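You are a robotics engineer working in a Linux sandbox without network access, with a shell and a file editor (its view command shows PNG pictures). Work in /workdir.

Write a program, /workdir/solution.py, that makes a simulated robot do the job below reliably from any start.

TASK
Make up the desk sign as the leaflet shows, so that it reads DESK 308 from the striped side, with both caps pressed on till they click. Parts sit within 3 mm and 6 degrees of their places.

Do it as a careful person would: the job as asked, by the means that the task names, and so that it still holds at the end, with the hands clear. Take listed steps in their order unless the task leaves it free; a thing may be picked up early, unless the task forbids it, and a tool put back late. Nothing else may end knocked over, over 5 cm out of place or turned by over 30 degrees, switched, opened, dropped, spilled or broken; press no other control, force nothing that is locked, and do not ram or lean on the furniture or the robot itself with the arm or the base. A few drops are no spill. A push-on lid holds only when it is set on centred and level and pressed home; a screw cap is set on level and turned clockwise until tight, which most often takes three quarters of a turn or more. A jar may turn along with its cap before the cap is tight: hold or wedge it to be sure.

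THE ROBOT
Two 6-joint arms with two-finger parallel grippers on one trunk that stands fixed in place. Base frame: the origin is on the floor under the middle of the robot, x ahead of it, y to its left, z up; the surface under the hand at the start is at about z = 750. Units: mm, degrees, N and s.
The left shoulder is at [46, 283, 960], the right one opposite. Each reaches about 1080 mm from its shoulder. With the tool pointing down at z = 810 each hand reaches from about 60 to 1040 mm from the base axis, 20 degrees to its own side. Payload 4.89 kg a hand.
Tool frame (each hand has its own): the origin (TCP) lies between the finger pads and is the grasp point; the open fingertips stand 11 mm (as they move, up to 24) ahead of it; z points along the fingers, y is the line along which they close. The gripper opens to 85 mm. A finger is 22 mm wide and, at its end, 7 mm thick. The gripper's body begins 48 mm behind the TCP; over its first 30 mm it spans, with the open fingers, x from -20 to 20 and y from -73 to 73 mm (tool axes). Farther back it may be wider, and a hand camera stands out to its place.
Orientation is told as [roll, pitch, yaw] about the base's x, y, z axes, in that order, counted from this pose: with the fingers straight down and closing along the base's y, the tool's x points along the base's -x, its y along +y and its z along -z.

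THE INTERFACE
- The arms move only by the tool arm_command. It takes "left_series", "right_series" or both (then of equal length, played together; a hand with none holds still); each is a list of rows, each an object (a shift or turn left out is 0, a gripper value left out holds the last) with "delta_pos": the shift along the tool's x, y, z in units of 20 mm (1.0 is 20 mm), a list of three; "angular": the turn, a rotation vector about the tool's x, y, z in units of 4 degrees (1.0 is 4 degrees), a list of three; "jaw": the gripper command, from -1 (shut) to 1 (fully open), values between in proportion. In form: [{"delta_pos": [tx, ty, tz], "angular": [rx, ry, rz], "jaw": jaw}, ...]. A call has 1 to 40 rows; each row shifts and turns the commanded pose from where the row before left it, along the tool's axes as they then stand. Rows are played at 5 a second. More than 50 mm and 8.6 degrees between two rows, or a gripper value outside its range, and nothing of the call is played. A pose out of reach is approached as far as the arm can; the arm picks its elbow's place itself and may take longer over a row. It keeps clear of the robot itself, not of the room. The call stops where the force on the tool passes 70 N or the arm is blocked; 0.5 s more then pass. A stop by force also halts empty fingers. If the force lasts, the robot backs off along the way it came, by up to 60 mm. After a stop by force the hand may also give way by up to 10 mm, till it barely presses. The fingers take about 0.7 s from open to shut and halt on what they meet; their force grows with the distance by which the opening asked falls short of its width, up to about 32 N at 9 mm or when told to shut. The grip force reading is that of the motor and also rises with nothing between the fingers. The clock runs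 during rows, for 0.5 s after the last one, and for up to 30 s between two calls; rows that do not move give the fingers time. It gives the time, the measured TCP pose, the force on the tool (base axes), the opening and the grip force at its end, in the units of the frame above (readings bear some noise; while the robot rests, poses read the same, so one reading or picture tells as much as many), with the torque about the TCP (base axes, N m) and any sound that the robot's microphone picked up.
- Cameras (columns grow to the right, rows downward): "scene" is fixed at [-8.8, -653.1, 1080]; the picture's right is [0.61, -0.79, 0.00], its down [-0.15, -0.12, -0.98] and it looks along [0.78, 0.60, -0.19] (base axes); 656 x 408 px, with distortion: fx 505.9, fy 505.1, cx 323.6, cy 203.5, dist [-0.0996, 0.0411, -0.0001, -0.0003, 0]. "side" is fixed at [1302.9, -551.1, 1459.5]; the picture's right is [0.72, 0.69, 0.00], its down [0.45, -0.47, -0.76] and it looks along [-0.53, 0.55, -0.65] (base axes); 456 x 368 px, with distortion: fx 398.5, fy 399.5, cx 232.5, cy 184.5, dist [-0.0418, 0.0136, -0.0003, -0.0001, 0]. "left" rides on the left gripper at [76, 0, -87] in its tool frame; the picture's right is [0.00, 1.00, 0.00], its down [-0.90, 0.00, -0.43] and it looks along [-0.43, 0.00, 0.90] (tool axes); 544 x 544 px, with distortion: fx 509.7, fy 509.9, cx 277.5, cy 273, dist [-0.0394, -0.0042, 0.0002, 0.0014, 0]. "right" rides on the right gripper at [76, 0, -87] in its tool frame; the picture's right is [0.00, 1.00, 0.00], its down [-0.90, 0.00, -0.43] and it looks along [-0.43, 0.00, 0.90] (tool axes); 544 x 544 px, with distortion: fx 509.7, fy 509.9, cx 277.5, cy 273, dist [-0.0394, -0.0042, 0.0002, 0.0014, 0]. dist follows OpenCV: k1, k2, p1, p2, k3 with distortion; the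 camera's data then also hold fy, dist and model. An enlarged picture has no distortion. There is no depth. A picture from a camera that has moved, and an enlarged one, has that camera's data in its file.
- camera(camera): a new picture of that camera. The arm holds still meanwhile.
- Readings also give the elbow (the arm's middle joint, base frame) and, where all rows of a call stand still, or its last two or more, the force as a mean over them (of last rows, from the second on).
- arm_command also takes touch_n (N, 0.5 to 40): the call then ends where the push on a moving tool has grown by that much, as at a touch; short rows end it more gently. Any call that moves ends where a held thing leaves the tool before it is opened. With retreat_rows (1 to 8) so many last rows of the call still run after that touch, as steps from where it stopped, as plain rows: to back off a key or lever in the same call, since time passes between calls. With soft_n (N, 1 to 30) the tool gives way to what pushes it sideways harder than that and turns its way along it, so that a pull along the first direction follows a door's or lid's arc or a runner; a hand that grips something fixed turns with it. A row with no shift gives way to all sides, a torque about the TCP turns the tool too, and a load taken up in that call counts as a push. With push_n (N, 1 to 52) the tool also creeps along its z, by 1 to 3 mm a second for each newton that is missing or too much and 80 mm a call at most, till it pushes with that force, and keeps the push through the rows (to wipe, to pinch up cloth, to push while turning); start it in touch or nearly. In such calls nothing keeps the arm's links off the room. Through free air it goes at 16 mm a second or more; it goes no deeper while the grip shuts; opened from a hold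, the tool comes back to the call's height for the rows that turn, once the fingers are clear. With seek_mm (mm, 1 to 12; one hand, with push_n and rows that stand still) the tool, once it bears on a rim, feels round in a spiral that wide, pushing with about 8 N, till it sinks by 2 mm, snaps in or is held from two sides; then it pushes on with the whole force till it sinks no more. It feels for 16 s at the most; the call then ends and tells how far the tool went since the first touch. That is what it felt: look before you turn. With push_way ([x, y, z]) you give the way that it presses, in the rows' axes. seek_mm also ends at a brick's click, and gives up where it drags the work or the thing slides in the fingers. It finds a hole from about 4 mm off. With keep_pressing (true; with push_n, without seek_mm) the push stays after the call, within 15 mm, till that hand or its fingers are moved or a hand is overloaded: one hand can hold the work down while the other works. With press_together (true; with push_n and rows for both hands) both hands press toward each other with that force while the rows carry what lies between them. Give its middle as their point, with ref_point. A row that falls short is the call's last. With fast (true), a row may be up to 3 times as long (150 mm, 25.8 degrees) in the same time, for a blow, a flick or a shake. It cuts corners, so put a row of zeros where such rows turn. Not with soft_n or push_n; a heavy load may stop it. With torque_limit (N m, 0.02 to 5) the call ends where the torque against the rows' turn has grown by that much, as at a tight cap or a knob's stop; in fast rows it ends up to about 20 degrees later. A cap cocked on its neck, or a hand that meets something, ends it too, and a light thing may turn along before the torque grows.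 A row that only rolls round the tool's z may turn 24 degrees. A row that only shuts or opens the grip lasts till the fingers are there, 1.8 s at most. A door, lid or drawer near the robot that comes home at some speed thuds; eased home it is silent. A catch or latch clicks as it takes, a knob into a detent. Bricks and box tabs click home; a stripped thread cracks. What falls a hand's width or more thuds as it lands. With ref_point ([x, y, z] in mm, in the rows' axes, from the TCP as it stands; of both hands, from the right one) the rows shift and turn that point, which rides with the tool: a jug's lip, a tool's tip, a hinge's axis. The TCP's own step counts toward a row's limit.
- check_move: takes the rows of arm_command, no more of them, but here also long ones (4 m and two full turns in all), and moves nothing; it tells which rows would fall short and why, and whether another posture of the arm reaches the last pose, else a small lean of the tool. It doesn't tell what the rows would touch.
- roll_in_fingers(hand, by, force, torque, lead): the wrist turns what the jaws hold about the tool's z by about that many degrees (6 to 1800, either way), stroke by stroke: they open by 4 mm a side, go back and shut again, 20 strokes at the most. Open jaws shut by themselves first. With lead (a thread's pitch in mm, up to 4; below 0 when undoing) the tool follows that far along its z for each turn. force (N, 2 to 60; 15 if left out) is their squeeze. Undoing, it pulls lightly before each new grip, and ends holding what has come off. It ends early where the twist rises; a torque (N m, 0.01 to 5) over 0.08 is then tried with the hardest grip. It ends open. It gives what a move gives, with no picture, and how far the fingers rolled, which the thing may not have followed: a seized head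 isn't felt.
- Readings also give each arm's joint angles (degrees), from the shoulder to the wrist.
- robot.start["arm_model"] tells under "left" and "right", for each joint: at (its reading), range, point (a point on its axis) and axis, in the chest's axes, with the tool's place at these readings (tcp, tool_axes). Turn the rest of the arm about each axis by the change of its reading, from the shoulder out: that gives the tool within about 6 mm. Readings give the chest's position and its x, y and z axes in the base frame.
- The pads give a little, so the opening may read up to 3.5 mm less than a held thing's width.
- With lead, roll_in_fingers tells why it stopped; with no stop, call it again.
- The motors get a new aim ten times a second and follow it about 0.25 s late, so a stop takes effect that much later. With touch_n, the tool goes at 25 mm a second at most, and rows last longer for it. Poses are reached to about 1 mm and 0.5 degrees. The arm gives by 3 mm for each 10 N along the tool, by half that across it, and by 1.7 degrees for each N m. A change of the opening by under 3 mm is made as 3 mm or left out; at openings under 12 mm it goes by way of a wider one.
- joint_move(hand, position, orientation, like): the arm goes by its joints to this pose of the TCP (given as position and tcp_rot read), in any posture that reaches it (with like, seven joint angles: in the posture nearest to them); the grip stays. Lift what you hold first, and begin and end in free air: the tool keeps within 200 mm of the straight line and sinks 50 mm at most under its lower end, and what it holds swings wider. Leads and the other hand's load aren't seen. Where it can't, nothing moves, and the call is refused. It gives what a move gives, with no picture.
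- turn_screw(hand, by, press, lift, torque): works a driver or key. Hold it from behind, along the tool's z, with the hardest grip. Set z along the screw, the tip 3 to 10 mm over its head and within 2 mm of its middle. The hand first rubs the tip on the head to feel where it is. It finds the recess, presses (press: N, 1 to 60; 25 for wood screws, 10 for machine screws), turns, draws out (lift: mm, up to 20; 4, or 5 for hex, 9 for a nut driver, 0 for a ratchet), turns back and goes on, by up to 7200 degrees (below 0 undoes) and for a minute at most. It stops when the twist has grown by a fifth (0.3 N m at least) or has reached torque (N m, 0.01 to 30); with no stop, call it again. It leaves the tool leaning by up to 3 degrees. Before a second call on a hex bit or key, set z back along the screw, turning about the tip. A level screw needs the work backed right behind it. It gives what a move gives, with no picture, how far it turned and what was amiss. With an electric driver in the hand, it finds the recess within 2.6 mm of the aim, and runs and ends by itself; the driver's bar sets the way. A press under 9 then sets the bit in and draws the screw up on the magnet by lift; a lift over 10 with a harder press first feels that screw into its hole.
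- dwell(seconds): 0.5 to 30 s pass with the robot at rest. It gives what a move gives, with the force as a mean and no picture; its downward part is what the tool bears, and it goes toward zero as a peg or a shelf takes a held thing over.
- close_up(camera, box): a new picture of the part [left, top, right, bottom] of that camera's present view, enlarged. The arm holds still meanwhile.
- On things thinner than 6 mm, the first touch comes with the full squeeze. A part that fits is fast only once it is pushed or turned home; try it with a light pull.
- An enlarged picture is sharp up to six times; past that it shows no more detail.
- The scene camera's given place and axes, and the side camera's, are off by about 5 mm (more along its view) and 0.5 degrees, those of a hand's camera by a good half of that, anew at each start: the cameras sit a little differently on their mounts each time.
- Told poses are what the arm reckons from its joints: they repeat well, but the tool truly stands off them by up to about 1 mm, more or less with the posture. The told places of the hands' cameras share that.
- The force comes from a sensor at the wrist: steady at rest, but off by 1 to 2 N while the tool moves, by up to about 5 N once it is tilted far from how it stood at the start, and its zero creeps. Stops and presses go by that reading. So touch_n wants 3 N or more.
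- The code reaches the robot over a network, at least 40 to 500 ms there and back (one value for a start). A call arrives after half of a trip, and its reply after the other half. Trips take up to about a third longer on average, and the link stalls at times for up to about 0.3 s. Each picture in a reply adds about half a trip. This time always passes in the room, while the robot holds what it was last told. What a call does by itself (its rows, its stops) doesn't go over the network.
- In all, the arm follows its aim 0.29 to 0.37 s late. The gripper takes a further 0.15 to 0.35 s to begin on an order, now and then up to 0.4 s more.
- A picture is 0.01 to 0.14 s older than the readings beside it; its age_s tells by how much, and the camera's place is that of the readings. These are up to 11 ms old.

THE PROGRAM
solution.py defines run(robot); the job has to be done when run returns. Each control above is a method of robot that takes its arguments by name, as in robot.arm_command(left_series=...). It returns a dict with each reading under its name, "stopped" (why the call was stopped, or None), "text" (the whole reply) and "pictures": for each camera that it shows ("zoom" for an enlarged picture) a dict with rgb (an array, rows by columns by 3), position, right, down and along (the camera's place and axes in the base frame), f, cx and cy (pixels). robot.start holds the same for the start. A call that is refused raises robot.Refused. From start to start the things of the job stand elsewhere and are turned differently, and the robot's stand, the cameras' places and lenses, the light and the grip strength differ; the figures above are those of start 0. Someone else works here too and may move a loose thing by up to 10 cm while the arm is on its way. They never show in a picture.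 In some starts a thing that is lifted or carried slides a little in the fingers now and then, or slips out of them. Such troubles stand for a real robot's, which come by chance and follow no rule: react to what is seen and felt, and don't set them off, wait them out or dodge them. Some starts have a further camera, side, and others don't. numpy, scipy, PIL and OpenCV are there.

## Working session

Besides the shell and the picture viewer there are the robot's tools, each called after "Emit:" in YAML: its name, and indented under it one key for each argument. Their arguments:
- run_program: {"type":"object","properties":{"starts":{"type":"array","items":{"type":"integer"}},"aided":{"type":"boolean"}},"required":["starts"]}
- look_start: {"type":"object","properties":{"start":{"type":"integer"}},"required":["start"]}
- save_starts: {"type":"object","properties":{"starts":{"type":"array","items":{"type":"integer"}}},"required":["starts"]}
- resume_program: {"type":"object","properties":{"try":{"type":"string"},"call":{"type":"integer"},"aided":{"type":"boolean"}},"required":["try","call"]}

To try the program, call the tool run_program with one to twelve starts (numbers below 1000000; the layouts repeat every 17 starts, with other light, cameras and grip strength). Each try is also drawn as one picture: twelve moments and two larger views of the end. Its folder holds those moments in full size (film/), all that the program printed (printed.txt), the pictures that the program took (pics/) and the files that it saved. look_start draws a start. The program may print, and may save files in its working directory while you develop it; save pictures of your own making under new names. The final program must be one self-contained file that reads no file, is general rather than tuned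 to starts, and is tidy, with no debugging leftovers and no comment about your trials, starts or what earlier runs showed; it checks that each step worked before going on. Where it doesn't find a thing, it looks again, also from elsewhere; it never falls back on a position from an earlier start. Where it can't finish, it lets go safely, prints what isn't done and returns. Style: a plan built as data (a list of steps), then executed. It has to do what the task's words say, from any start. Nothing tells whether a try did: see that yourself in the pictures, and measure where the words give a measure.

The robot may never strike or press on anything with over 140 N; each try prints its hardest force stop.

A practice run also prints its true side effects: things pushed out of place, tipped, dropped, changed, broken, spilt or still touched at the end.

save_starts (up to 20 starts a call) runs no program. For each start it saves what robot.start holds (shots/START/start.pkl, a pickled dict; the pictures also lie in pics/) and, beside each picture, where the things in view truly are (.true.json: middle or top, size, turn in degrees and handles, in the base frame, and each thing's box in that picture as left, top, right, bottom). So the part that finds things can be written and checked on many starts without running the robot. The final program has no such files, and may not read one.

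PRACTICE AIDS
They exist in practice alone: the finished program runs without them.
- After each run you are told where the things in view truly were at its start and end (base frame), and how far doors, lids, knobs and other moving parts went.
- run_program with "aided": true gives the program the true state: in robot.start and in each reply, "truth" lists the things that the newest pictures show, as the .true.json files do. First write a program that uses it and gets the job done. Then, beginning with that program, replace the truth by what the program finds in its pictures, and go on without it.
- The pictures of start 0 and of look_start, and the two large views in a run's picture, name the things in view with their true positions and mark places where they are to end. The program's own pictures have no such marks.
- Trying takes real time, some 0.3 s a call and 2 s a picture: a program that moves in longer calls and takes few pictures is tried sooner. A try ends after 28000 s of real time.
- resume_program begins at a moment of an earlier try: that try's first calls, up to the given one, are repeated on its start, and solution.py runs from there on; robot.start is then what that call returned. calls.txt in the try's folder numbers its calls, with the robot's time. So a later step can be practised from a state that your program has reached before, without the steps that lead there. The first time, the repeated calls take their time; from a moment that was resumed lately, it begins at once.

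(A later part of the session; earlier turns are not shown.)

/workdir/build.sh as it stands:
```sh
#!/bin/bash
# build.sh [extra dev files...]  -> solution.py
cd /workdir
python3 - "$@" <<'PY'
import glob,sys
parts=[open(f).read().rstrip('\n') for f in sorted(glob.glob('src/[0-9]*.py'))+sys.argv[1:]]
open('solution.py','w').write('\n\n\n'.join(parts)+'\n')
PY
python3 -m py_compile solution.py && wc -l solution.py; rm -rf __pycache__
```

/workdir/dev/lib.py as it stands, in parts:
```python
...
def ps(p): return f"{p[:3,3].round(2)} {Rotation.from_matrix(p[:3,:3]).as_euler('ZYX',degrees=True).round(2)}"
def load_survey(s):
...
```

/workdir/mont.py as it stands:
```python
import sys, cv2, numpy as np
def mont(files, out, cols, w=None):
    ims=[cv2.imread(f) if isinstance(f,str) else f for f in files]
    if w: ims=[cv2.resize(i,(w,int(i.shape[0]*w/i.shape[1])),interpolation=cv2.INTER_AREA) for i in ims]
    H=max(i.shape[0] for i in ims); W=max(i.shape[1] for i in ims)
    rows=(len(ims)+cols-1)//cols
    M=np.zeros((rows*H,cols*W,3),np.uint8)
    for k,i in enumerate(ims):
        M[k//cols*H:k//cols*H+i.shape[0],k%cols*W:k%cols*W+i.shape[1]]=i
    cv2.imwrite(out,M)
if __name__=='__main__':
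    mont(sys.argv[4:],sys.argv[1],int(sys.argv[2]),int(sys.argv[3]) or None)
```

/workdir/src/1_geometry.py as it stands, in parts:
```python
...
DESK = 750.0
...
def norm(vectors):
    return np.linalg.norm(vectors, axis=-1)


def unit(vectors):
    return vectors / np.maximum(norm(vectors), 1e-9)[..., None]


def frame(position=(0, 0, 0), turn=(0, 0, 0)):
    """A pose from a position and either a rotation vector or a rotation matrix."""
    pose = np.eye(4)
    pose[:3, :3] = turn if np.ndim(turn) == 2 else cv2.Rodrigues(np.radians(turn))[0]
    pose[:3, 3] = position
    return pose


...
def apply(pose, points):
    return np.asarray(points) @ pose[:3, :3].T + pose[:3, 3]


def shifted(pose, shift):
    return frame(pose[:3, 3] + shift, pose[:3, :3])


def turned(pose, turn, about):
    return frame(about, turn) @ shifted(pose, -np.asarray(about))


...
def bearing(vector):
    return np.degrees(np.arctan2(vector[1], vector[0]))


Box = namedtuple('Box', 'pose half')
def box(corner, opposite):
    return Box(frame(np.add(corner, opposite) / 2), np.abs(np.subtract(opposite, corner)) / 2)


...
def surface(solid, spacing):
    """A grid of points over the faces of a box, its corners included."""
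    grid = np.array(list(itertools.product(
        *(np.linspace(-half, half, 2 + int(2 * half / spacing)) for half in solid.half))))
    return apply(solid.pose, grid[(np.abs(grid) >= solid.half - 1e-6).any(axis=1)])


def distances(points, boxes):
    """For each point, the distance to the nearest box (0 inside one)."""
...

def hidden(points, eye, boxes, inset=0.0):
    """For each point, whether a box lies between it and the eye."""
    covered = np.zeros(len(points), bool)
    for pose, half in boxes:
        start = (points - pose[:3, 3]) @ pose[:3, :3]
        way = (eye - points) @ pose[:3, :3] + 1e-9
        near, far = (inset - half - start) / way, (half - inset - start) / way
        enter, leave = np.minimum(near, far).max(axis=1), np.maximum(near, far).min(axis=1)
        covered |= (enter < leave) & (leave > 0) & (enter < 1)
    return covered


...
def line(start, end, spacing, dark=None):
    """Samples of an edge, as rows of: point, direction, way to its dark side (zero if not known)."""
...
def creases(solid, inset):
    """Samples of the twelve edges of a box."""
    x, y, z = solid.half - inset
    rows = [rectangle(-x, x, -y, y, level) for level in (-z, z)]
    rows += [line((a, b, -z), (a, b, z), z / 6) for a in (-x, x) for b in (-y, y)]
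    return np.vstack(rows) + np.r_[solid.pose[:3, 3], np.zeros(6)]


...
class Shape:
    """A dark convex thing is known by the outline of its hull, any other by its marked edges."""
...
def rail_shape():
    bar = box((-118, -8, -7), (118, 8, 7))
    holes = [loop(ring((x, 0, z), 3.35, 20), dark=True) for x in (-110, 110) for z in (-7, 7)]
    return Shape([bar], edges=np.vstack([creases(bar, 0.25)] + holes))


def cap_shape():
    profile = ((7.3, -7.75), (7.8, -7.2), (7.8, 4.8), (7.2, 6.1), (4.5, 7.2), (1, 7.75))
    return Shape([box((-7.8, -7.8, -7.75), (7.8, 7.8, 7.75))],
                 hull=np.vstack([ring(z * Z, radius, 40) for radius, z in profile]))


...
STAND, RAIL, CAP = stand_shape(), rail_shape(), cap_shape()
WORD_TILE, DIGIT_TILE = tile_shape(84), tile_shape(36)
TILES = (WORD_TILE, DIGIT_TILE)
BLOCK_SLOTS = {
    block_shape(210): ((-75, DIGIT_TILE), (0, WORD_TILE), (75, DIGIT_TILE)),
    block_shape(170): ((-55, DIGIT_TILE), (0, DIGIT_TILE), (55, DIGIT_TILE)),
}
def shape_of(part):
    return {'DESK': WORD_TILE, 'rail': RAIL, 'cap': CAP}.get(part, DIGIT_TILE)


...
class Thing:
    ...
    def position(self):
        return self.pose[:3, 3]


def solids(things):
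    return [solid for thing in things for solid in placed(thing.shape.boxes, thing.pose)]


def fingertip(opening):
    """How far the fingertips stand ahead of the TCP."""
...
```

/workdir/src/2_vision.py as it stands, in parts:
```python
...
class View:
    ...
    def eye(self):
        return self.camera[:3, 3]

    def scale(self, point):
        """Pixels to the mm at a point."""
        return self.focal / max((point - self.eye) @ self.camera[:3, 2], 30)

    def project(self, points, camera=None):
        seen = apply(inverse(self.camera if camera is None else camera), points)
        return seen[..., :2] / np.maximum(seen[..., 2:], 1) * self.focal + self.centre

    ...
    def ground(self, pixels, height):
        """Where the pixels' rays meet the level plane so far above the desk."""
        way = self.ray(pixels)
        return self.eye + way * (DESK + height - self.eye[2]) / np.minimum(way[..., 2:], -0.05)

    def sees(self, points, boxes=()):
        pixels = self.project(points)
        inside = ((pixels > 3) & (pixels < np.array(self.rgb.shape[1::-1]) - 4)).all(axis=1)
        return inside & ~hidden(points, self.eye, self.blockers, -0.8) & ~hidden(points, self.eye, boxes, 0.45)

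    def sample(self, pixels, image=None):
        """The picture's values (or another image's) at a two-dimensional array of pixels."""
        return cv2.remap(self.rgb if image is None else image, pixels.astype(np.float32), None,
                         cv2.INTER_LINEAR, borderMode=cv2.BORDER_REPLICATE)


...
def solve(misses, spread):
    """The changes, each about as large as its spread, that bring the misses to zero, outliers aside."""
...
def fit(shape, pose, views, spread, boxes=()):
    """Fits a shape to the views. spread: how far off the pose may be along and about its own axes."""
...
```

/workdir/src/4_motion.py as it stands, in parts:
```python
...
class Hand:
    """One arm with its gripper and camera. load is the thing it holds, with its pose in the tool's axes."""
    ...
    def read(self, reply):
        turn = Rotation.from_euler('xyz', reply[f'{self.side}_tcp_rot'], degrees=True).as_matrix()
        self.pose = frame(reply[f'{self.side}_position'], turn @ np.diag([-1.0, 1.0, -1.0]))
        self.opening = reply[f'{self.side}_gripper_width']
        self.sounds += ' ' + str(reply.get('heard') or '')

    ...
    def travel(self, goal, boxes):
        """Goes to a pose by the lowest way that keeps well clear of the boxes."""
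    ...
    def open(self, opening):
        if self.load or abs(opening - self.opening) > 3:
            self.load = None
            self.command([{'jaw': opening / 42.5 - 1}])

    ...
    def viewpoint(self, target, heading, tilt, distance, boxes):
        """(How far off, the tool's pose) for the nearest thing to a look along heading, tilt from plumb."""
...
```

View /workdir/pics/m1.png

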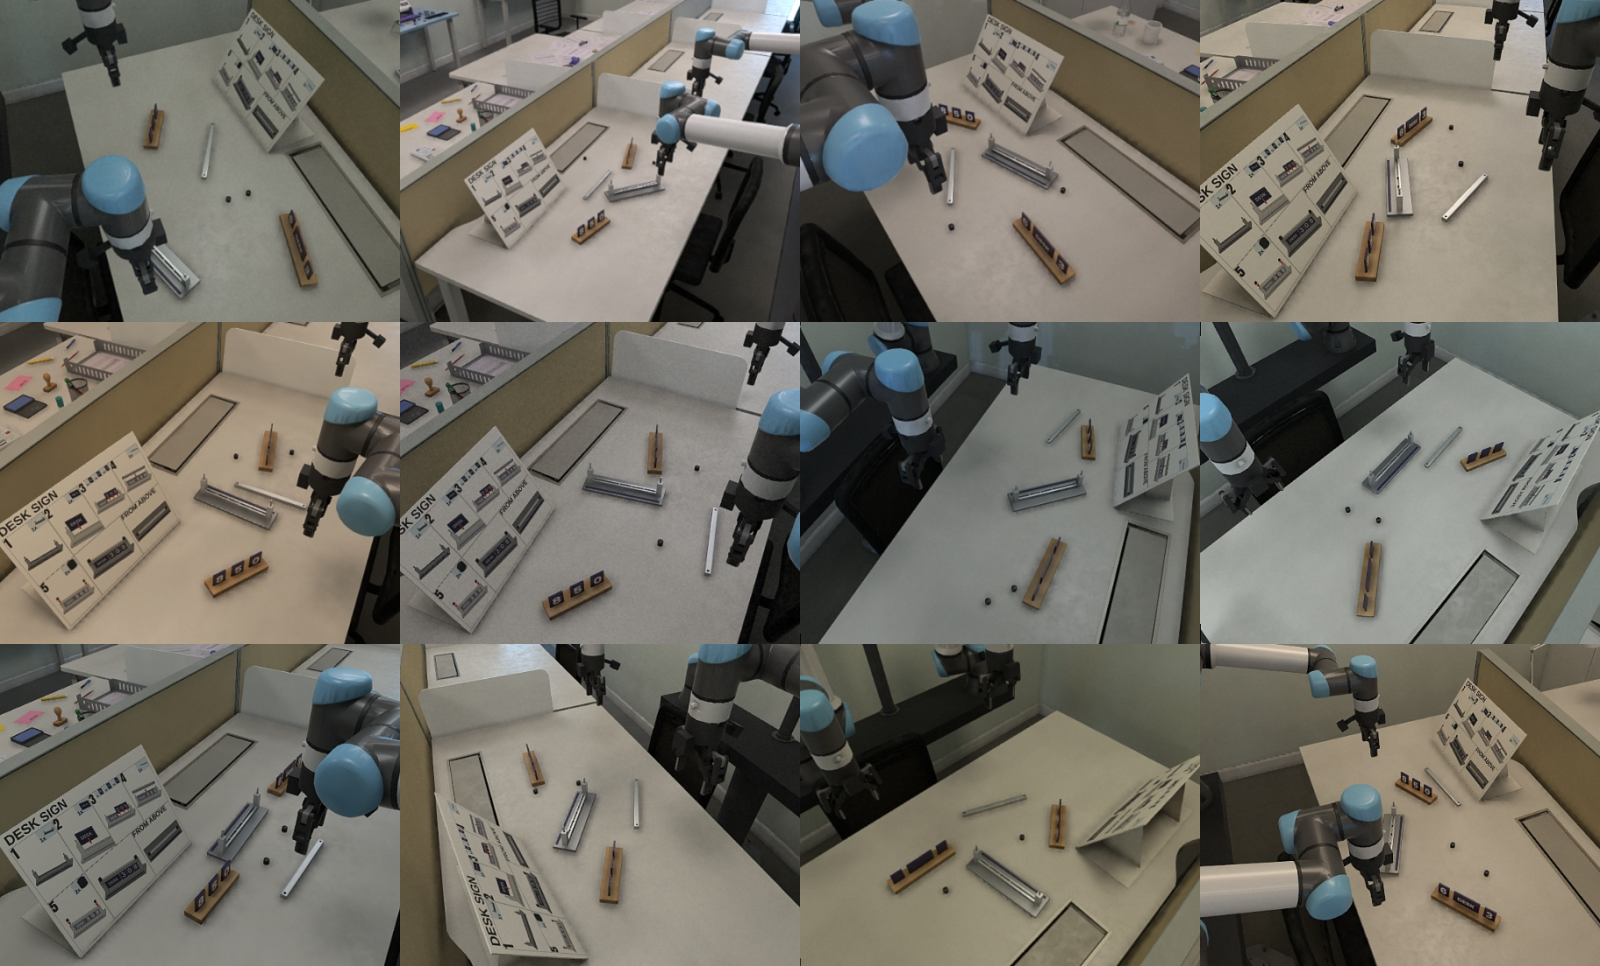

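```bash
cd /workdir/dev && cat > t4.py <<'EOF'
from lib import *
def ray(path,px):
    j=json.load(open(path)); K=np.array([[j['f'],0,j['cx']],[0,j['fy'],j['cy']],[0,0,1]])
    u=cv2.undistortPoints(np.array([[px]],float),K,np.array(j['dist']))[0,0]
    return np.array(j['position']),u[0]*np.array(j['right'])+u[1]*np.array(j['down'])+j['along']
def cross(a,b,ax):
    l=np.linalg.solve(np.c_[a[1][ax],-b[1][ax]],(b[0]-a[0])[ax]); return a[0]+l[0]*a[1],b[0]+l[1]*b[1]
P='/workdir/shots/0/pics/000_'
print('chair',cross(ray(P+'scene.json',(250,320)),ray(P+'side.json',(50,150)),[0,2]))
# divider in start 5
a=ray('/workdir/shots/5/pics/000_side.json',(300*1.14,(388-322)*1.14)); g=a[0]+a[1]*(750-a[0][2])/a[1][2]; b=ray('/workdir/shots/5/pics/000_side.json',(300*1.14,(340-322)*1.14)); print(g,b[0]+b[1]*(g[1]-b[0][1])/b[1][1])
a=ray('/workdir/shots/5/pics/000_side.json',(180*1.14,(404-322)*1.14)); g=a[0]+a[1]*(750-a[0][2])/a[1][2]; b=ray('/workdir/shots/5/pics/000_side.json',(100*1.14,(398-322)*1.14)); print(g,b[0]+b[1]*(g[0]-b[0][0])/b[1][0])
G=pickle.load(open('glyphs.pkl','rb'))
rows=[]
for lab in '30856':
    g=G[lab][...,1]; m=g[8:172,8:-8]>85; ys,xs=np.nonzero(m); cy=(ys.min()+ys.max()+1)/2+8; cx=g.shape[1]/2
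    print(lab,28-cy/4,(xs.min()+xs.max()+1)/8+2-18)
    p=cv2.getRectSubPix((g>85).astype(np.float32),(88,112),(cx-.5,cy-.5)); p=cv2.resize(p,(11,14),interpolation=cv2.INTER_AREA)
    rows.append([''.join('#' if c>.5 else '.' for c in r) for r in p])
g=G['DESK'][...,1]; p=cv2.getRectSubPix((g>85).astype(np.float32),(224,112),(g.shape[1]/2-.5,(28-4)*4-.5)); p=cv2.resize(p,(28,14),interpolation=cv2.INTER_AREA)
rows.append([''.join('#' if c>.5 else '.' for c in r) for r in p])
for r in zip(*rows): print('    '+'  '.join(r))
EOF
python3 t4.py; cd ..; python3 mont.py pics/m1.png 3 544 runs/003_start0/pics/034_zoom.png $(ls runs/012_start17/pics/*zoom.png | tail -2)
```

```text
chair (array([ 353.69, -271.06,  847.97]), array([ 353.69, -264.3 ,  847.97]))
[ 902.24 -752.7   750.  ] [ 940.76 -752.7   961.2 ]
[1303.  -381.4  750. ] [1303.     53.28 1013.56]
3 3.875 -0.25
0 5.75 0.0
8 3.75 0.0
5 5.625 0.625
6 3.875 0.125
    ...#####...  ...#####...  ...#####...  .#########.  ...#####...  ............................
    ..#######..  ..#######..  .########..  .#########.  ..#######..  ............................
    .#########.  .#########.  .#########.  .#########.  .#########.  ............................
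    .###...###.  .###...###.  .###...###.  .###.......  .###...###.  ............................
    .......###.  ####...###.  .###...###.  .###.......  .###.......  .#####...####..####..##..##.
    ......###..  ###....####  .####.####.  .########..  .###.###...  .######..##...##.###.##.##..
    ....####...  ###.....###  ..#######..  .#########.  .#########.  .#...##..#....###....##.##..
    ....#####..  ###.....###  .#########.  .####..###.  .#########.  .#....#..####..####..####...
    ......####.  ###.....###  .###...###.  .......####  .###...###.  .#...##..##......###.####...
    .......###.  ####...###.  .###...###.  .......####  .###...###.  .##..##..#....##..##.##.##..
    .###...###.  .###...###.  .###...###.  .###...###.  .###...###.  .#####...####..####..##..##.
    .#########.  .#########.  .#########.  .#########.  .#########.  .###.....####...##....#...#.
    ..#######..  ..#######..  .########..  ..#######..  ..#######..  ............................
    ...#####...  ...#####...  ...#####...  ....####...  ...#####...  ............................
```

View /workdir/pics/m1.png

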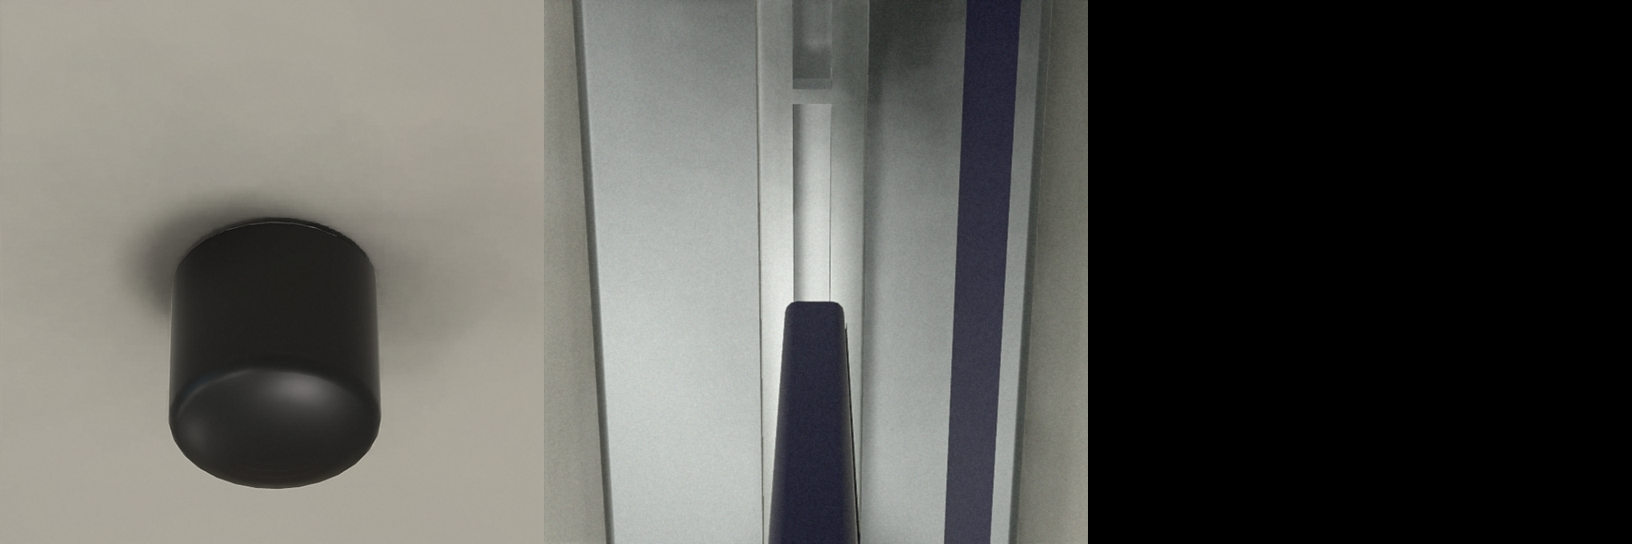

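```bash
cd /workdir && python3 - <<'EOF'
import re
p='src/2_vision.py'; s=open(p).read()
old=s[s.index("    def sees(self, points, boxes=()):"):s.index("    def sample(self")]
new='''    @functools.cached_property
    def clear(self):
        """1 where the picture shows something else than the gripper or its own rim."""
        rows, columns = self.rgb.shape[:2]
        pixels = np.stack(np.meshgrid(np.arange(1.5, columns, 4), np.arange(1.5, rows, 4)), axis=-1)
        covered = hidden(self.eye + 400 * self.ray(pixels).reshape(-1, 3), self.eye, self.blockers, -1.2)
        mask = cv2.resize(np.float32(~covered).reshape(pixels.shape[:2]), (columns, rows))
        return np.pad(np.float32(mask[3:-3, 3:-3] > 0.9), 3)

    @functools.cached_property
    def dark(self):
        """1 where the picture is far darker than the desk, as tiles and caps are, with print and glints filled in."""
        red = cv2.GaussianBlur(self.rgb[..., 0], (0, 0), 0.8)
        patches = ndimage.label(red > 0.47 * np.percentile(red[self.clear > 0], 75))[0]
        small = np.bincount(patches.ravel()) < 500 * self.scale(self.ground(self.centre, 20)) ** 2
        return np.float32((patches == 0) | small[patches]) * self.clear

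    def sees(self, points, boxes=()):
        return (self.value(self.clear, points) > 0) & ~hidden(points, self.eye, boxes, 0.45)

    def value(self, image, points):
        """An image's values at the pixels that show the points."""
        pixels = np.clip(np.rint(self.project(points)), 0, np.array(image.shape[1::-1]) - 1).astype(int)
        return image[pixels[..., 1], pixels[..., 0]]

'''
s=s.replace(old,new); open(p,'w').write(s)
p='src/1_geometry.py'; s=open(p).read()
s=s.replace("""    profile = ((7.3, -7.75), (7.8, -7.2), (7.8, 4.8), (7.2, 6.1), (4.5, 7.2), (1, 7.75))""","""    profile = ((7.9, -7.75), (7.9, 5.2), (7.4, 6.4), (4.5, 7.4), (1, 7.75))""")
s=s.replace('''def hidden(points''','''def near(boxes, point, reach):
    return [solid for solid in boxes if distances(point[None], [solid])[0] < reach]


def hidden(points''')
s=s.replace('''    return Shape([bar], edges=np.vstack([creases(bar, 0.25)] + holes))''','''    groove = [line((-100, y, -7), (100, y, -7), 5) for y in (-2.85, 2.85)]
    return Shape([bar], edges=np.vstack([creases(bar, 0.25)] + holes + groove))''')
s=s.replace('''        return self.pose[:3, 3]


def solids''','''        return self.pose[:3, 3]

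    @property
    def corners(self):
        return np.vstack([surface(solid, 1000) for solid in solids([self])])


def solids''')
s=s.rstrip('\n')+'''

# Where chair, partition and divider may be.
ROOM = [box((0, -900, 0), (410, 900, DESK + 125)), box((1215, -900, 0), (1500, 900, DESK + 290)),
        box((480, -900, 0), (1500, -690, DESK + 225))]
'''
open(p,'w').write(s)
EOF
cat > src/3_finding.py <<'EOF'
# ---------------------------------------------------------------------------------------------------
# Finding the things
# ---------------------------------------------------------------------------------------------------

# The tiles' print, 2 mm to a character; its middle lies 4 mm above the tile's.
PRINT = """
    ...#####...  ...#####...  ...#####...  .#########.  ...#####...  ............................
    ..#######..  ..#######..  .########..  .#########.  ..#######..  ............................
    .#########.  .#########.  .#########.  .#########.  .#########.  ............................
    .###...###.  .###...###.  .###...###.  .###.......  .###...###.  ............................
    .......###.  ####...####  .###...###.  .###.......  .###.......  .#####...####..####..##..##.
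    ......###..  ###.....###  .####.####.  .########..  .###.###...  .######..##...##.###.##.##..
    ....####...  ###.....###  ..#######..  .#########.  .#########.  .#...##..#....###....##.##..
    ....#####..  ###.....###  .#########.  .####..###.  .#########.  .#....#..####..####..####...
    ......####.  ###.....###  .###...###.  .......####  .###...###.  .#...##..##......###.####...
    .......###.  ####...####  .###...###.  .......####  .###...###.  .##..##..#....##..##.##.##..
    .###...###.  .###...###.  .###...###.  .###...###.  .###...###.  .#####...####..####..##..##.
    .#########.  .#########.  .#########.  .#########.  .#########.  .###.....####...##....#...#.
    ..#######..  ..#######..  .########..  ..#######..  ..#######..  ............................
    ...#####...  ...#####...  ...#####...  ...#####...  ...#####...  ............................
"""
GLYPHS = {label: np.float32([[mark == '#' for mark in row] for row in rows]) for label, rows in
          zip(('3', '0', '8', '5', '6', 'DESK'), zip(*(row.split() for row in PRINT.strip().splitlines())))}

CELL = 2.0
GRID = np.stack(np.meshgrid(np.arange(370, 1250, CELL), np.arange(-690, 690, CELL), [DESK], indexing='ij'), -1)[:, :, 0]


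def find_leaflet(views):
    """The leaflet as a leaning slab, from print that is matched between the views; None if there is none."""
    sift = cv2.SIFT_create(contrastThreshold=0.02)
    features = [(view, *sift.detectAndCompute(np.uint8(view.rgb.mean(axis=2)), np.uint8(view.clear))) for view in views]
    points = []
    for (a, keys_a, marks_a), (b, keys_b, marks_b) in itertools.combinations(features, 2):
        if min(len(keys_a), len(keys_b)) < 2 or norm(a.eye - b.eye) < 150:
            continue
        for match, second in cv2.BFMatcher().knnMatch(marks_a, marks_b, k=2):
            if match.distance < 0.75 * second.distance:
                rays = np.c_[a.ray(keys_a[match.queryIdx].pt), -b.ray(keys_b[match.trainIdx].pt)]
                ranges = np.linalg.lstsq(rays, b.eye - a.eye, rcond=None)[0]
                point = a.eye + ranges[0] * rays[:, 0]
                if norm(rays @ ranges + a.eye - b.eye) < 10 and 150 < ranges[0] < 1100 and 20 < point[2] - DESK < 280:
                    points.append(point)
    if len(points) < 30:
        return None
    points, faces = np.array(points), []
    for heading in range(0, 360, 2):
        axes = (frame(turn=heading * Z) @ frame(turn=-25 * X))[:3, :3]
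        depths = np.sort(points @ axes[:, 1])
        counts = np.searchsorted(depths, depths + 12) - np.arange(len(depths))
        faces.append((counts.max(), depths[counts.argmax()] + 6, axes))
    _, depth, axes = max(faces, key=lambda face: face[0])
    left, right = np.percentile(points[np.abs(points @ axes[:, 1] - depth) < 6] @ axes[:, 0], (1, 99))
    middle = axes @ ((left + right) / 2, depth, (DESK + 133 - depth * axes[2, 1]) / axes[2, 2])
    half = np.clip(420 - (right - left) / 2, 215, 270)
    return Thing(Shape([box((-half, -6, -150), (half, 150, 152))]), frame(middle, axes), 'leaflet')


def edge_chart(views, height):
    """For eight directions, how well the views agree on an edge over each cell of the desk, at a height."""
    total, count = np.zeros((8, *GRID.shape[:2]), np.float32), 0.5
    for view in views:
        pixels = view.project(GRID + height * Z)
        valid = cv2.erode(np.floor(view.sample(pixels, view.clear)), np.ones((5, 5)))
        shade = cv2.GaussianBlur(np.log(view.sample(pixels, view.rgb.mean(axis=2)) + 20), (0, 0), 0.6)
        size, angle = cv2.cartToPolar(*np.gradient(shade))
        size = valid * size ** 2 / (size ** 2 + 0.04 ** 2)
        for index, layer in enumerate(total):
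            agreement = np.maximum(-np.cos(2 * angle - np.float32(index * np.pi / 4)), 0)
            layer += cv2.dilate(size * agreement ** 2, None)
        count = count + valid
    return np.uint16(100 * total / count)


def likely_poses(shape, views, boxes, lift=0.0):
    """Poses at which the level edges of a shape match the views, best first, none of them within a box."""
    rows = shape.edges[(np.abs(shape.edges[:, 5]) < 0.1) & (shape.edges[:, 2] > 1)]
    rows = rows[::max(1, len(rows) // 100)]
    heights = np.rint(rows[:, 2] + lift)
    rim = int(norm(rows[:, :2]).max() / CELL) + 2
    charts = {height: np.pad(edge_chart(views, height), ((0, 0), (rim, rim), (rim, rim))) for height in set(heights)}
    size = GRID.shape[:2]
    best, headings = np.zeros(size, np.uint16), np.zeros(size)
    for heading in np.arange(0, 360 if shape is STAND else 180, 2.0):
        pose = frame(turn=heading * Z)
        cells = np.rint(apply(pose, rows[:, :3])[:, :2] / CELL).astype(int) + rim
        directions = np.rint(bearing(apply(pose, rows[:, 3:6]).T) / 22.5).astype(int) % 8
        score = np.zeros(size, np.uint16)
        for height, direction, (row, column) in zip(heights, directions, cells):
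            score += charts[height][direction, row:row + size[0], column:column + size[1]]
        headings[score > best] = heading
        best = np.maximum(best, score)
    peaks = np.argwhere((best == ndimage.maximum_filter(best, 15)) & (best > 0.5 * best.max()))
    peaks = [tuple(peak) for peak in peaks[distances(GRID[tuple(peaks.T)] + (lift + 3) * Z, boxes) > 0]]
    return [frame(GRID[peak] + lift * Z, headings[peak] * Z) for peak in sorted(peaks, key=best.item)[:-6:-1]]


def level_spread(pose, shift, turn):
    """The freedom of a thing that stays on what it lies on."""
    up = np.arange(3) == np.abs(pose[2, :3]).argmax()
    return np.r_[shift * ~up, turn * up]


def darkness(points, views, boxes):
    """For each point, the share of the views of it that show it dark, and the number of those views."""
    seen = np.array([view.sees(points, boxes) for view in views])
    dark = np.array([view.value(view.dark, points) for view in views])
    return (dark * seen).sum(axis=0) / np.maximum(seen.sum(axis=0), 1), seen.sum(axis=0)


def is_wood(thing, views):
    points = surface(solids([thing])[0], 8)
    colours = np.vstack([view.value(view.rgb, points[view.sees(points)]) / np.percentile(view.rgb, 70, axis=(0, 1))
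                         for view in views])
    return np.mean(colours[:, 0] > 1.35 * colours[:, 2]) > 0.35


def find_blocks(views, boxes):
    """The slotted blocks, and the tiles that stand in them."""
    things = []
    for shape, slots in BLOCK_SLOTS.items():
        poses = [pose for pose in likely_poses(shape, views, boxes + solids(things)) if is_wood(Thing(shape, pose), views)]
        fits = [fit(shape, pose, views, (4, 4, 0, 0, 0, 2), boxes) for pose in poses]
        if not fits:
            continue
        block = Thing(shape, max(fits, key=lambda each: each.weakest).pose, 'block')
        things.append(block)
        for x, tile_shape in slots:
            tile = Thing(tile_shape, block.pose @ frame((x, 0, 34)))
            face = surface(Box(tile.pose @ frame(10 * Z), tile_shape.half - (3, 2.5, 13)), 5)
            if darkness(face, views, boxes)[0].mean() > 0.55:
                read_tile(tile, views, boxes)
                things.append(tile)
    return things


def find_rail(views, boxes):
    """The rail on the desk, or lying across something low; a list of one or none."""
    for lift, spread in ((7, (4, 4, 1.5, 0, 0, 2)), (19, (12, 12, 10, 0, 9, 4)), (36, (16, 16, 12, 0, 18, 5))):
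        fits = [fit(RAIL, pose, views, spread, boxes) for pose in likely_poses(RAIL, views, boxes, lift)]
        fits = [each for each in fits if each.support > 0.4 and each.weakest > 0.3
                and (distances(apply(each.pose, np.outer(np.linspace(-115, 115, 24), X)), boxes) > 3).all()]
        if fits:
            return [Thing(RAIL, max(fits, key=lambda each: each.support).pose, 'rail')]
    return []


def find_spots(views, boxes):
    """Dark things that are not yet known: upright caps as such, all others as the box round them."""
    cells = GRID[:, :, None] + np.outer(np.arange(4, 100, 5), Z)
    solid = np.zeros(cells.shape[:3], bool)
    for level in range(cells.shape[2]):
        pixels = [view.project(cells[:, :, level]) for view in views]
        dark = sum(view.sample(where, view.dark) for view, where in zip(views, pixels))
        seen = sum(view.sample(where, view.clear) for view, where in zip(views, pixels))
        patches = ndimage.label((dark > 0.4 * seen) & (dark > 1.2))[0]
        chosen = (np.bincount(patches.ravel()) < 6000)[patches]
        points = cells[:, :, level][chosen]
        share, count = darkness(points, views, boxes)
        solid[chosen, level] = (share > 0.78) & (count >= 2) & (distances(points, boxes) > 2)
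    groups, count = ndimage.label(ndimage.binary_dilation(solid, np.ones((3, 3, 1))), np.ones((3, 3, 3)))
    things = []
    for index, where in enumerate(ndimage.find_objects(groups), 1):
        points = cells[where][(groups[where] == index) & solid[where]]
        low, high, middle = points.min(axis=0) - 3, points.max(axis=0) + 3, points.mean(axis=0)
        borne = np.minimum(distances(points, boxes), points[:, 2] - DESK).min() < 8
        if len(points) < 50 or not borne or (high - low).max() > 140:
            continue
        foot = points[points[:, 2] < low[2] + 9].mean(axis=0)
        cap = fit(CAP, frame(np.r_[foot[:2], DESK + CAP.half[2]]), views, (4, 4, 0, 0, 0, 0), boxes)
        if cap.support > 0.6 and len(points) < 600:
            things.append(Thing(CAP, cap.pose, 'cap'))
        else:
            things.append(Thing(Shape([box(low - middle, high - middle)]), frame(middle)))
    return things


def read_tile(tile, views, boxes):
    """Reads a tile's print and turns its axes to match; the label is left empty if no print is seen."""
    readings = [(0.5, '', tile.pose)]
    for view, turn, (label, glyph) in itertools.product(views, (0 * X, 180 * X, 180 * Y, 180 * Z), GLYPHS.items()):
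        pose = tile.pose @ frame(turn=turn)
        facing = -pose[:3, 1] @ unit(view.eye - tile.position)
        if shape_of(label) is not tile.shape or facing < 0.3:
            continue
        model = cv2.GaussianBlur(np.pad(np.kron(glyph, np.ones((2, 2), np.float32)), 2), (0, 0), 0.9)
        down, across = np.indices(np.add(model.shape, 6))
        points = apply(pose, np.stack([across - across.mean(), 0 * down - 2.5, 4 + down.mean() - down], axis=-1))
        if view.sees(points[::4, ::4].reshape(-1, 3), boxes).mean() > 0.85:
            face = view.sample(view.project(points))[..., 1]
            readings.append((cv2.matchTemplate(face, model, cv2.TM_CCOEFF_NORMED).max(), label, pose))
    _, tile.label, tile.pose = max(readings, key=lambda reading: reading[0])


def enclose(shape, middle, views, boxes):
    """The pose near a point at which a dark shape best keeps within the dark of all views."""
    fields = [cv2.distanceTransform(np.uint8(view.dark == 0), cv2.DIST_L2, 3) / view.scale(middle) for view in views]
    marks = shape.hull[:80:5] if shape is CAP else surface(Box(np.eye(4), shape.half - 0.5), 60)
    random = np.random.default_rng(0)
    turns, places = Rotation.random(2000, random), np.tile(middle, (2000, 1))
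    for doubt in np.geomspace(0.3 * shape.half.max(), 0.3, 16):
        turns = Rotation.from_rotvec(random.normal(0, doubt / norm(shape.half), (2000, 3))) * turns
        places = places + random.normal(0, doubt / 2, (2000, 3))
        points = (marks @ turns.as_matrix().transpose(0, 2, 1) + places[:, None]).reshape(-1, 3)
        costs = sum(np.where(view.sees(points, boxes), np.minimum(view.value(field, points), 10), 1 + doubt)
                    for view, field in zip(views, fields)) + np.maximum(DESK - points[:, 2], 0)
        kept = np.repeat(costs.reshape(2000, -1).sum(axis=1).argsort()[:100], 20)
        turns, places = turns[kept], places[kept]
    return frame(places[0], turns[0].as_matrix())


def rested(shape, pose):
    """The pose made exactly level where it nearly is, and then set on the desk or a block's slot if it is near."""
    if shape is CAP and abs(pose[2, 2]) < 0.98:
        pose = pose @ frame(turn=bearing(pose[2, :3]) * Z)
    axis = np.abs(pose[2, :3]).argmax()
    lean = np.degrees(np.cross(pose[:3, axis] * np.sign(pose[2, axis]), Z))
    if norm(lean) > {CAP: 12, RAIL: 1.5}.get(shape, 4):
        return pose
    pose = turned(pose, lean, pose[:3, 3])
    gap = pose[2, 3] - shape.half[axis] - DESK
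    drop = min(gap, gap - 6, key=abs)
    return shifted(pose, -drop * Z) if abs(drop) < 2.5 else pose


def identify(thing, views, boxes):
    """Settles what a thing is and how it lies, from close views of it; tells whether that worked."""
    boxes = near(boxes, thing.position, 160)

    def guesses():
        if thing.shape in (RAIL, CAP, *TILES):
            yield thing.shape, thing.pose
        for shape in () if thing.shape is RAIL else (CAP, DIGIT_TILE, WORD_TILE):
            yield shape, enclose(shape, thing.position, views, boxes)

    for shape, pose in guesses():
        rolls, spread = {RAIL: ((0, 90, 180, 270), (4, 4, 2, 2, 1, 2)),
                         CAP: ((0, 180), (3, 3, 1.5, 4, 4, 0))}.get(shape, ((0,), (3, 3, 2, 3, 3, 3)))
        best = max((fit(shape, pose @ frame(turn=roll * X), views, spread, boxes) for roll in rolls),
                   key=lambda each: (each.support - 0.45) * sum(len(trace.points) for trace in each.traces))
        if best.support > (0.7 if shape is CAP else 0.5) and best.weakest > 0.35:
            thing.shape, thing.pose = shape, rested(shape, best.pose)
            thing.label = {RAIL: 'rail', CAP: 'cap'}.get(shape, '')
            if shape in TILES:
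                read_tile(thing, views, boxes)
            return True
    return False


def free_radius(views):
    """For each cell, how far round it the views show nothing but bare desk."""
    bright, seen = 0, 0
    for view in views:
        pixels = view.project(GRID)
        bright, seen = bright + view.sample(pixels, view.clear - view.dark), seen + view.sample(pixels, view.clear)
    return CELL * ndimage.distance_transform_edt(np.pad(bright > 0.7 * seen + 0.1, 1))[1:-1, 1:-1]
EOF
cat > dev/p_survey.py <<'EOF'
import pickle, sys, time
def run(robot):
    sys.stdout=open('log.txt','w',buffering=1)
    hands={s:Hand(robot,s) for s in ('left','right')}
    out=[]
    cu=robot.close_up
    def close_up(**k):
        close_up.last=r=cu(**k)
        return r
    class P:
        start=robot.start
        def __getattr__(s,n): return close_up if n=='close_up' else getattr(robot,n)
    for h in hands.values(): h.robot=P(); h.rest=frame((330,np.sign(h.arm.base[1])*480,1130),180*Y)
    def look(h,tag,pts=None):
        v=h.look(pts)
        out.append(dict(side=h.side,pic=dict(close_up.last['pictures']['zoom']),pose=h.pose,opening=h.opening,truth=close_up.last.get('truth'),tag=tag))
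        return v
    hands['right'].travel(hands['right'].rest,[])
    vs=[]
    for side,sg in (('left',1),('right',-1)):
        h=hands[side]
        for x,y,z,p in ((770,130,350,0),(770,410,350,0),(600,410,370,30),(520,410,430,0),(520,130,430,0),(600,130,370,30)):
            h.travel(frame((x,sg*y,DESK+z),(180-p)*Y),[])
            vs.append(look(h,'survey'))
        h.travel(h.rest,[])
    leaf=find_leaflet(vs); boxes=ROOM+solids([leaf])+[box((400,-600,0),(1200,600,815))]
    S=Thing(STAND,likely_poses(STAND,vs,solids([leaf]))[0]); print(S.pose)
    for h in hands.values():
        for hd in (-135,-45,45,135):
            c,p=h.viewpoint(S.position+25*Z,hd+bearing(S.position-h.arm.base),30,320,boxes+solids([S])); print(h.side,hd,c)
            if p is None: continue
            try: h.travel(p,boxes+solids([S]))
            except Trouble as e: print(e); continue
            look(h,'cal')
        h.travel(h.rest,boxes+solids([S]))
    pickle.dump(dict(views=out,truth=robot.start.get('truth')),open('survey.pkl','wb'))
EOF
cat > dev/t5.py <<'EOF'
from lib import *
import time
for s in range(17):
    vs,M,T=load_survey(s); t=time.time()
    P=likely_poses(STAND,vs,[])
    tr=[t for t in T if t['name']=='sign stand'][0]
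    print(s,tr['centre'],tr['yaw'],ps(P[0]),len(P),round(time.time()-t,1))
EOF
cd dev; python3 t5.py; cd ..; ./build.sh dev/p_survey.py
```

```text
0 [661.0, 10.0, 795.0] -131.0 [662.   6. 750.] [-130.    0.    0.] 5 1.6
1 [527.0, -291.0, 795.0] -68.0 [ 526. -292.  750.] [-68.   0.   0.] 5 1.5
2 [780.0, -68.0, 795.0] 46.0 [780. -66. 750.] [46.  0.  0.] 5 1.4
3 [844.0, -119.0, 795.0] -71.0 [ 846. -120.  750.] [-70.   0.   0.] 5 1.5
4 [891.0, 24.0, 795.0] 110.0 [892.  24. 750.] [108.   0.   0.] 5 1.5
5 [846.0, 34.0, 795.0] -1.0 [848.  36. 750.] [0. 0. 0.] 5 1.5
6 [651.0, 33.0, 795.0] 120.0 [652.  32. 750.] [120.   0.   0.] 5 1.5
7 [885.0, -78.0, 795.0] -168.0 [882. -76. 750.] [-168.    0.    0.] 5 1.5
8 [816.0, -11.0, 795.0] -140.0 [816. -12. 750.] [-140.    0.    0.] 5 1.4
9 [850.0, -61.0, 795.0] -171.0 [852. -58. 750.] [-172.    0.    0.] 5 1.4
10 [709.0, 87.0, 795.0] 95.0 [706.  88. 750.] [96.  0.  0.] 5 1.4
11 [696.0, 112.0, 795.0] -106.0 [688. 112. 750.] [-106.    0.    0.] 5 1.6
12 [837.0, 37.0, 795.0] -179.0 [838.  36. 750.] [180.   0.   0.] 5 1.5
13 [890.0, -44.0, 795.0] 92.0 [888. -48. 750.] [92.  0.  0.] 5 1.5
14 [852.0, 33.0, 795.0] 53.0 [852.  32. 750.] [54.  0.  0.] 5 1.5
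15 [869.0, -198.0, 795.0] -173.0 [ 866. -192.  750.] [-174.    0.    0.] 5 1.4
16 [676.0, 7.0, 795.0] 64.0 [676.   6. 750.] [64.  0.  0.] 5 1.4
1007 solution.py
```

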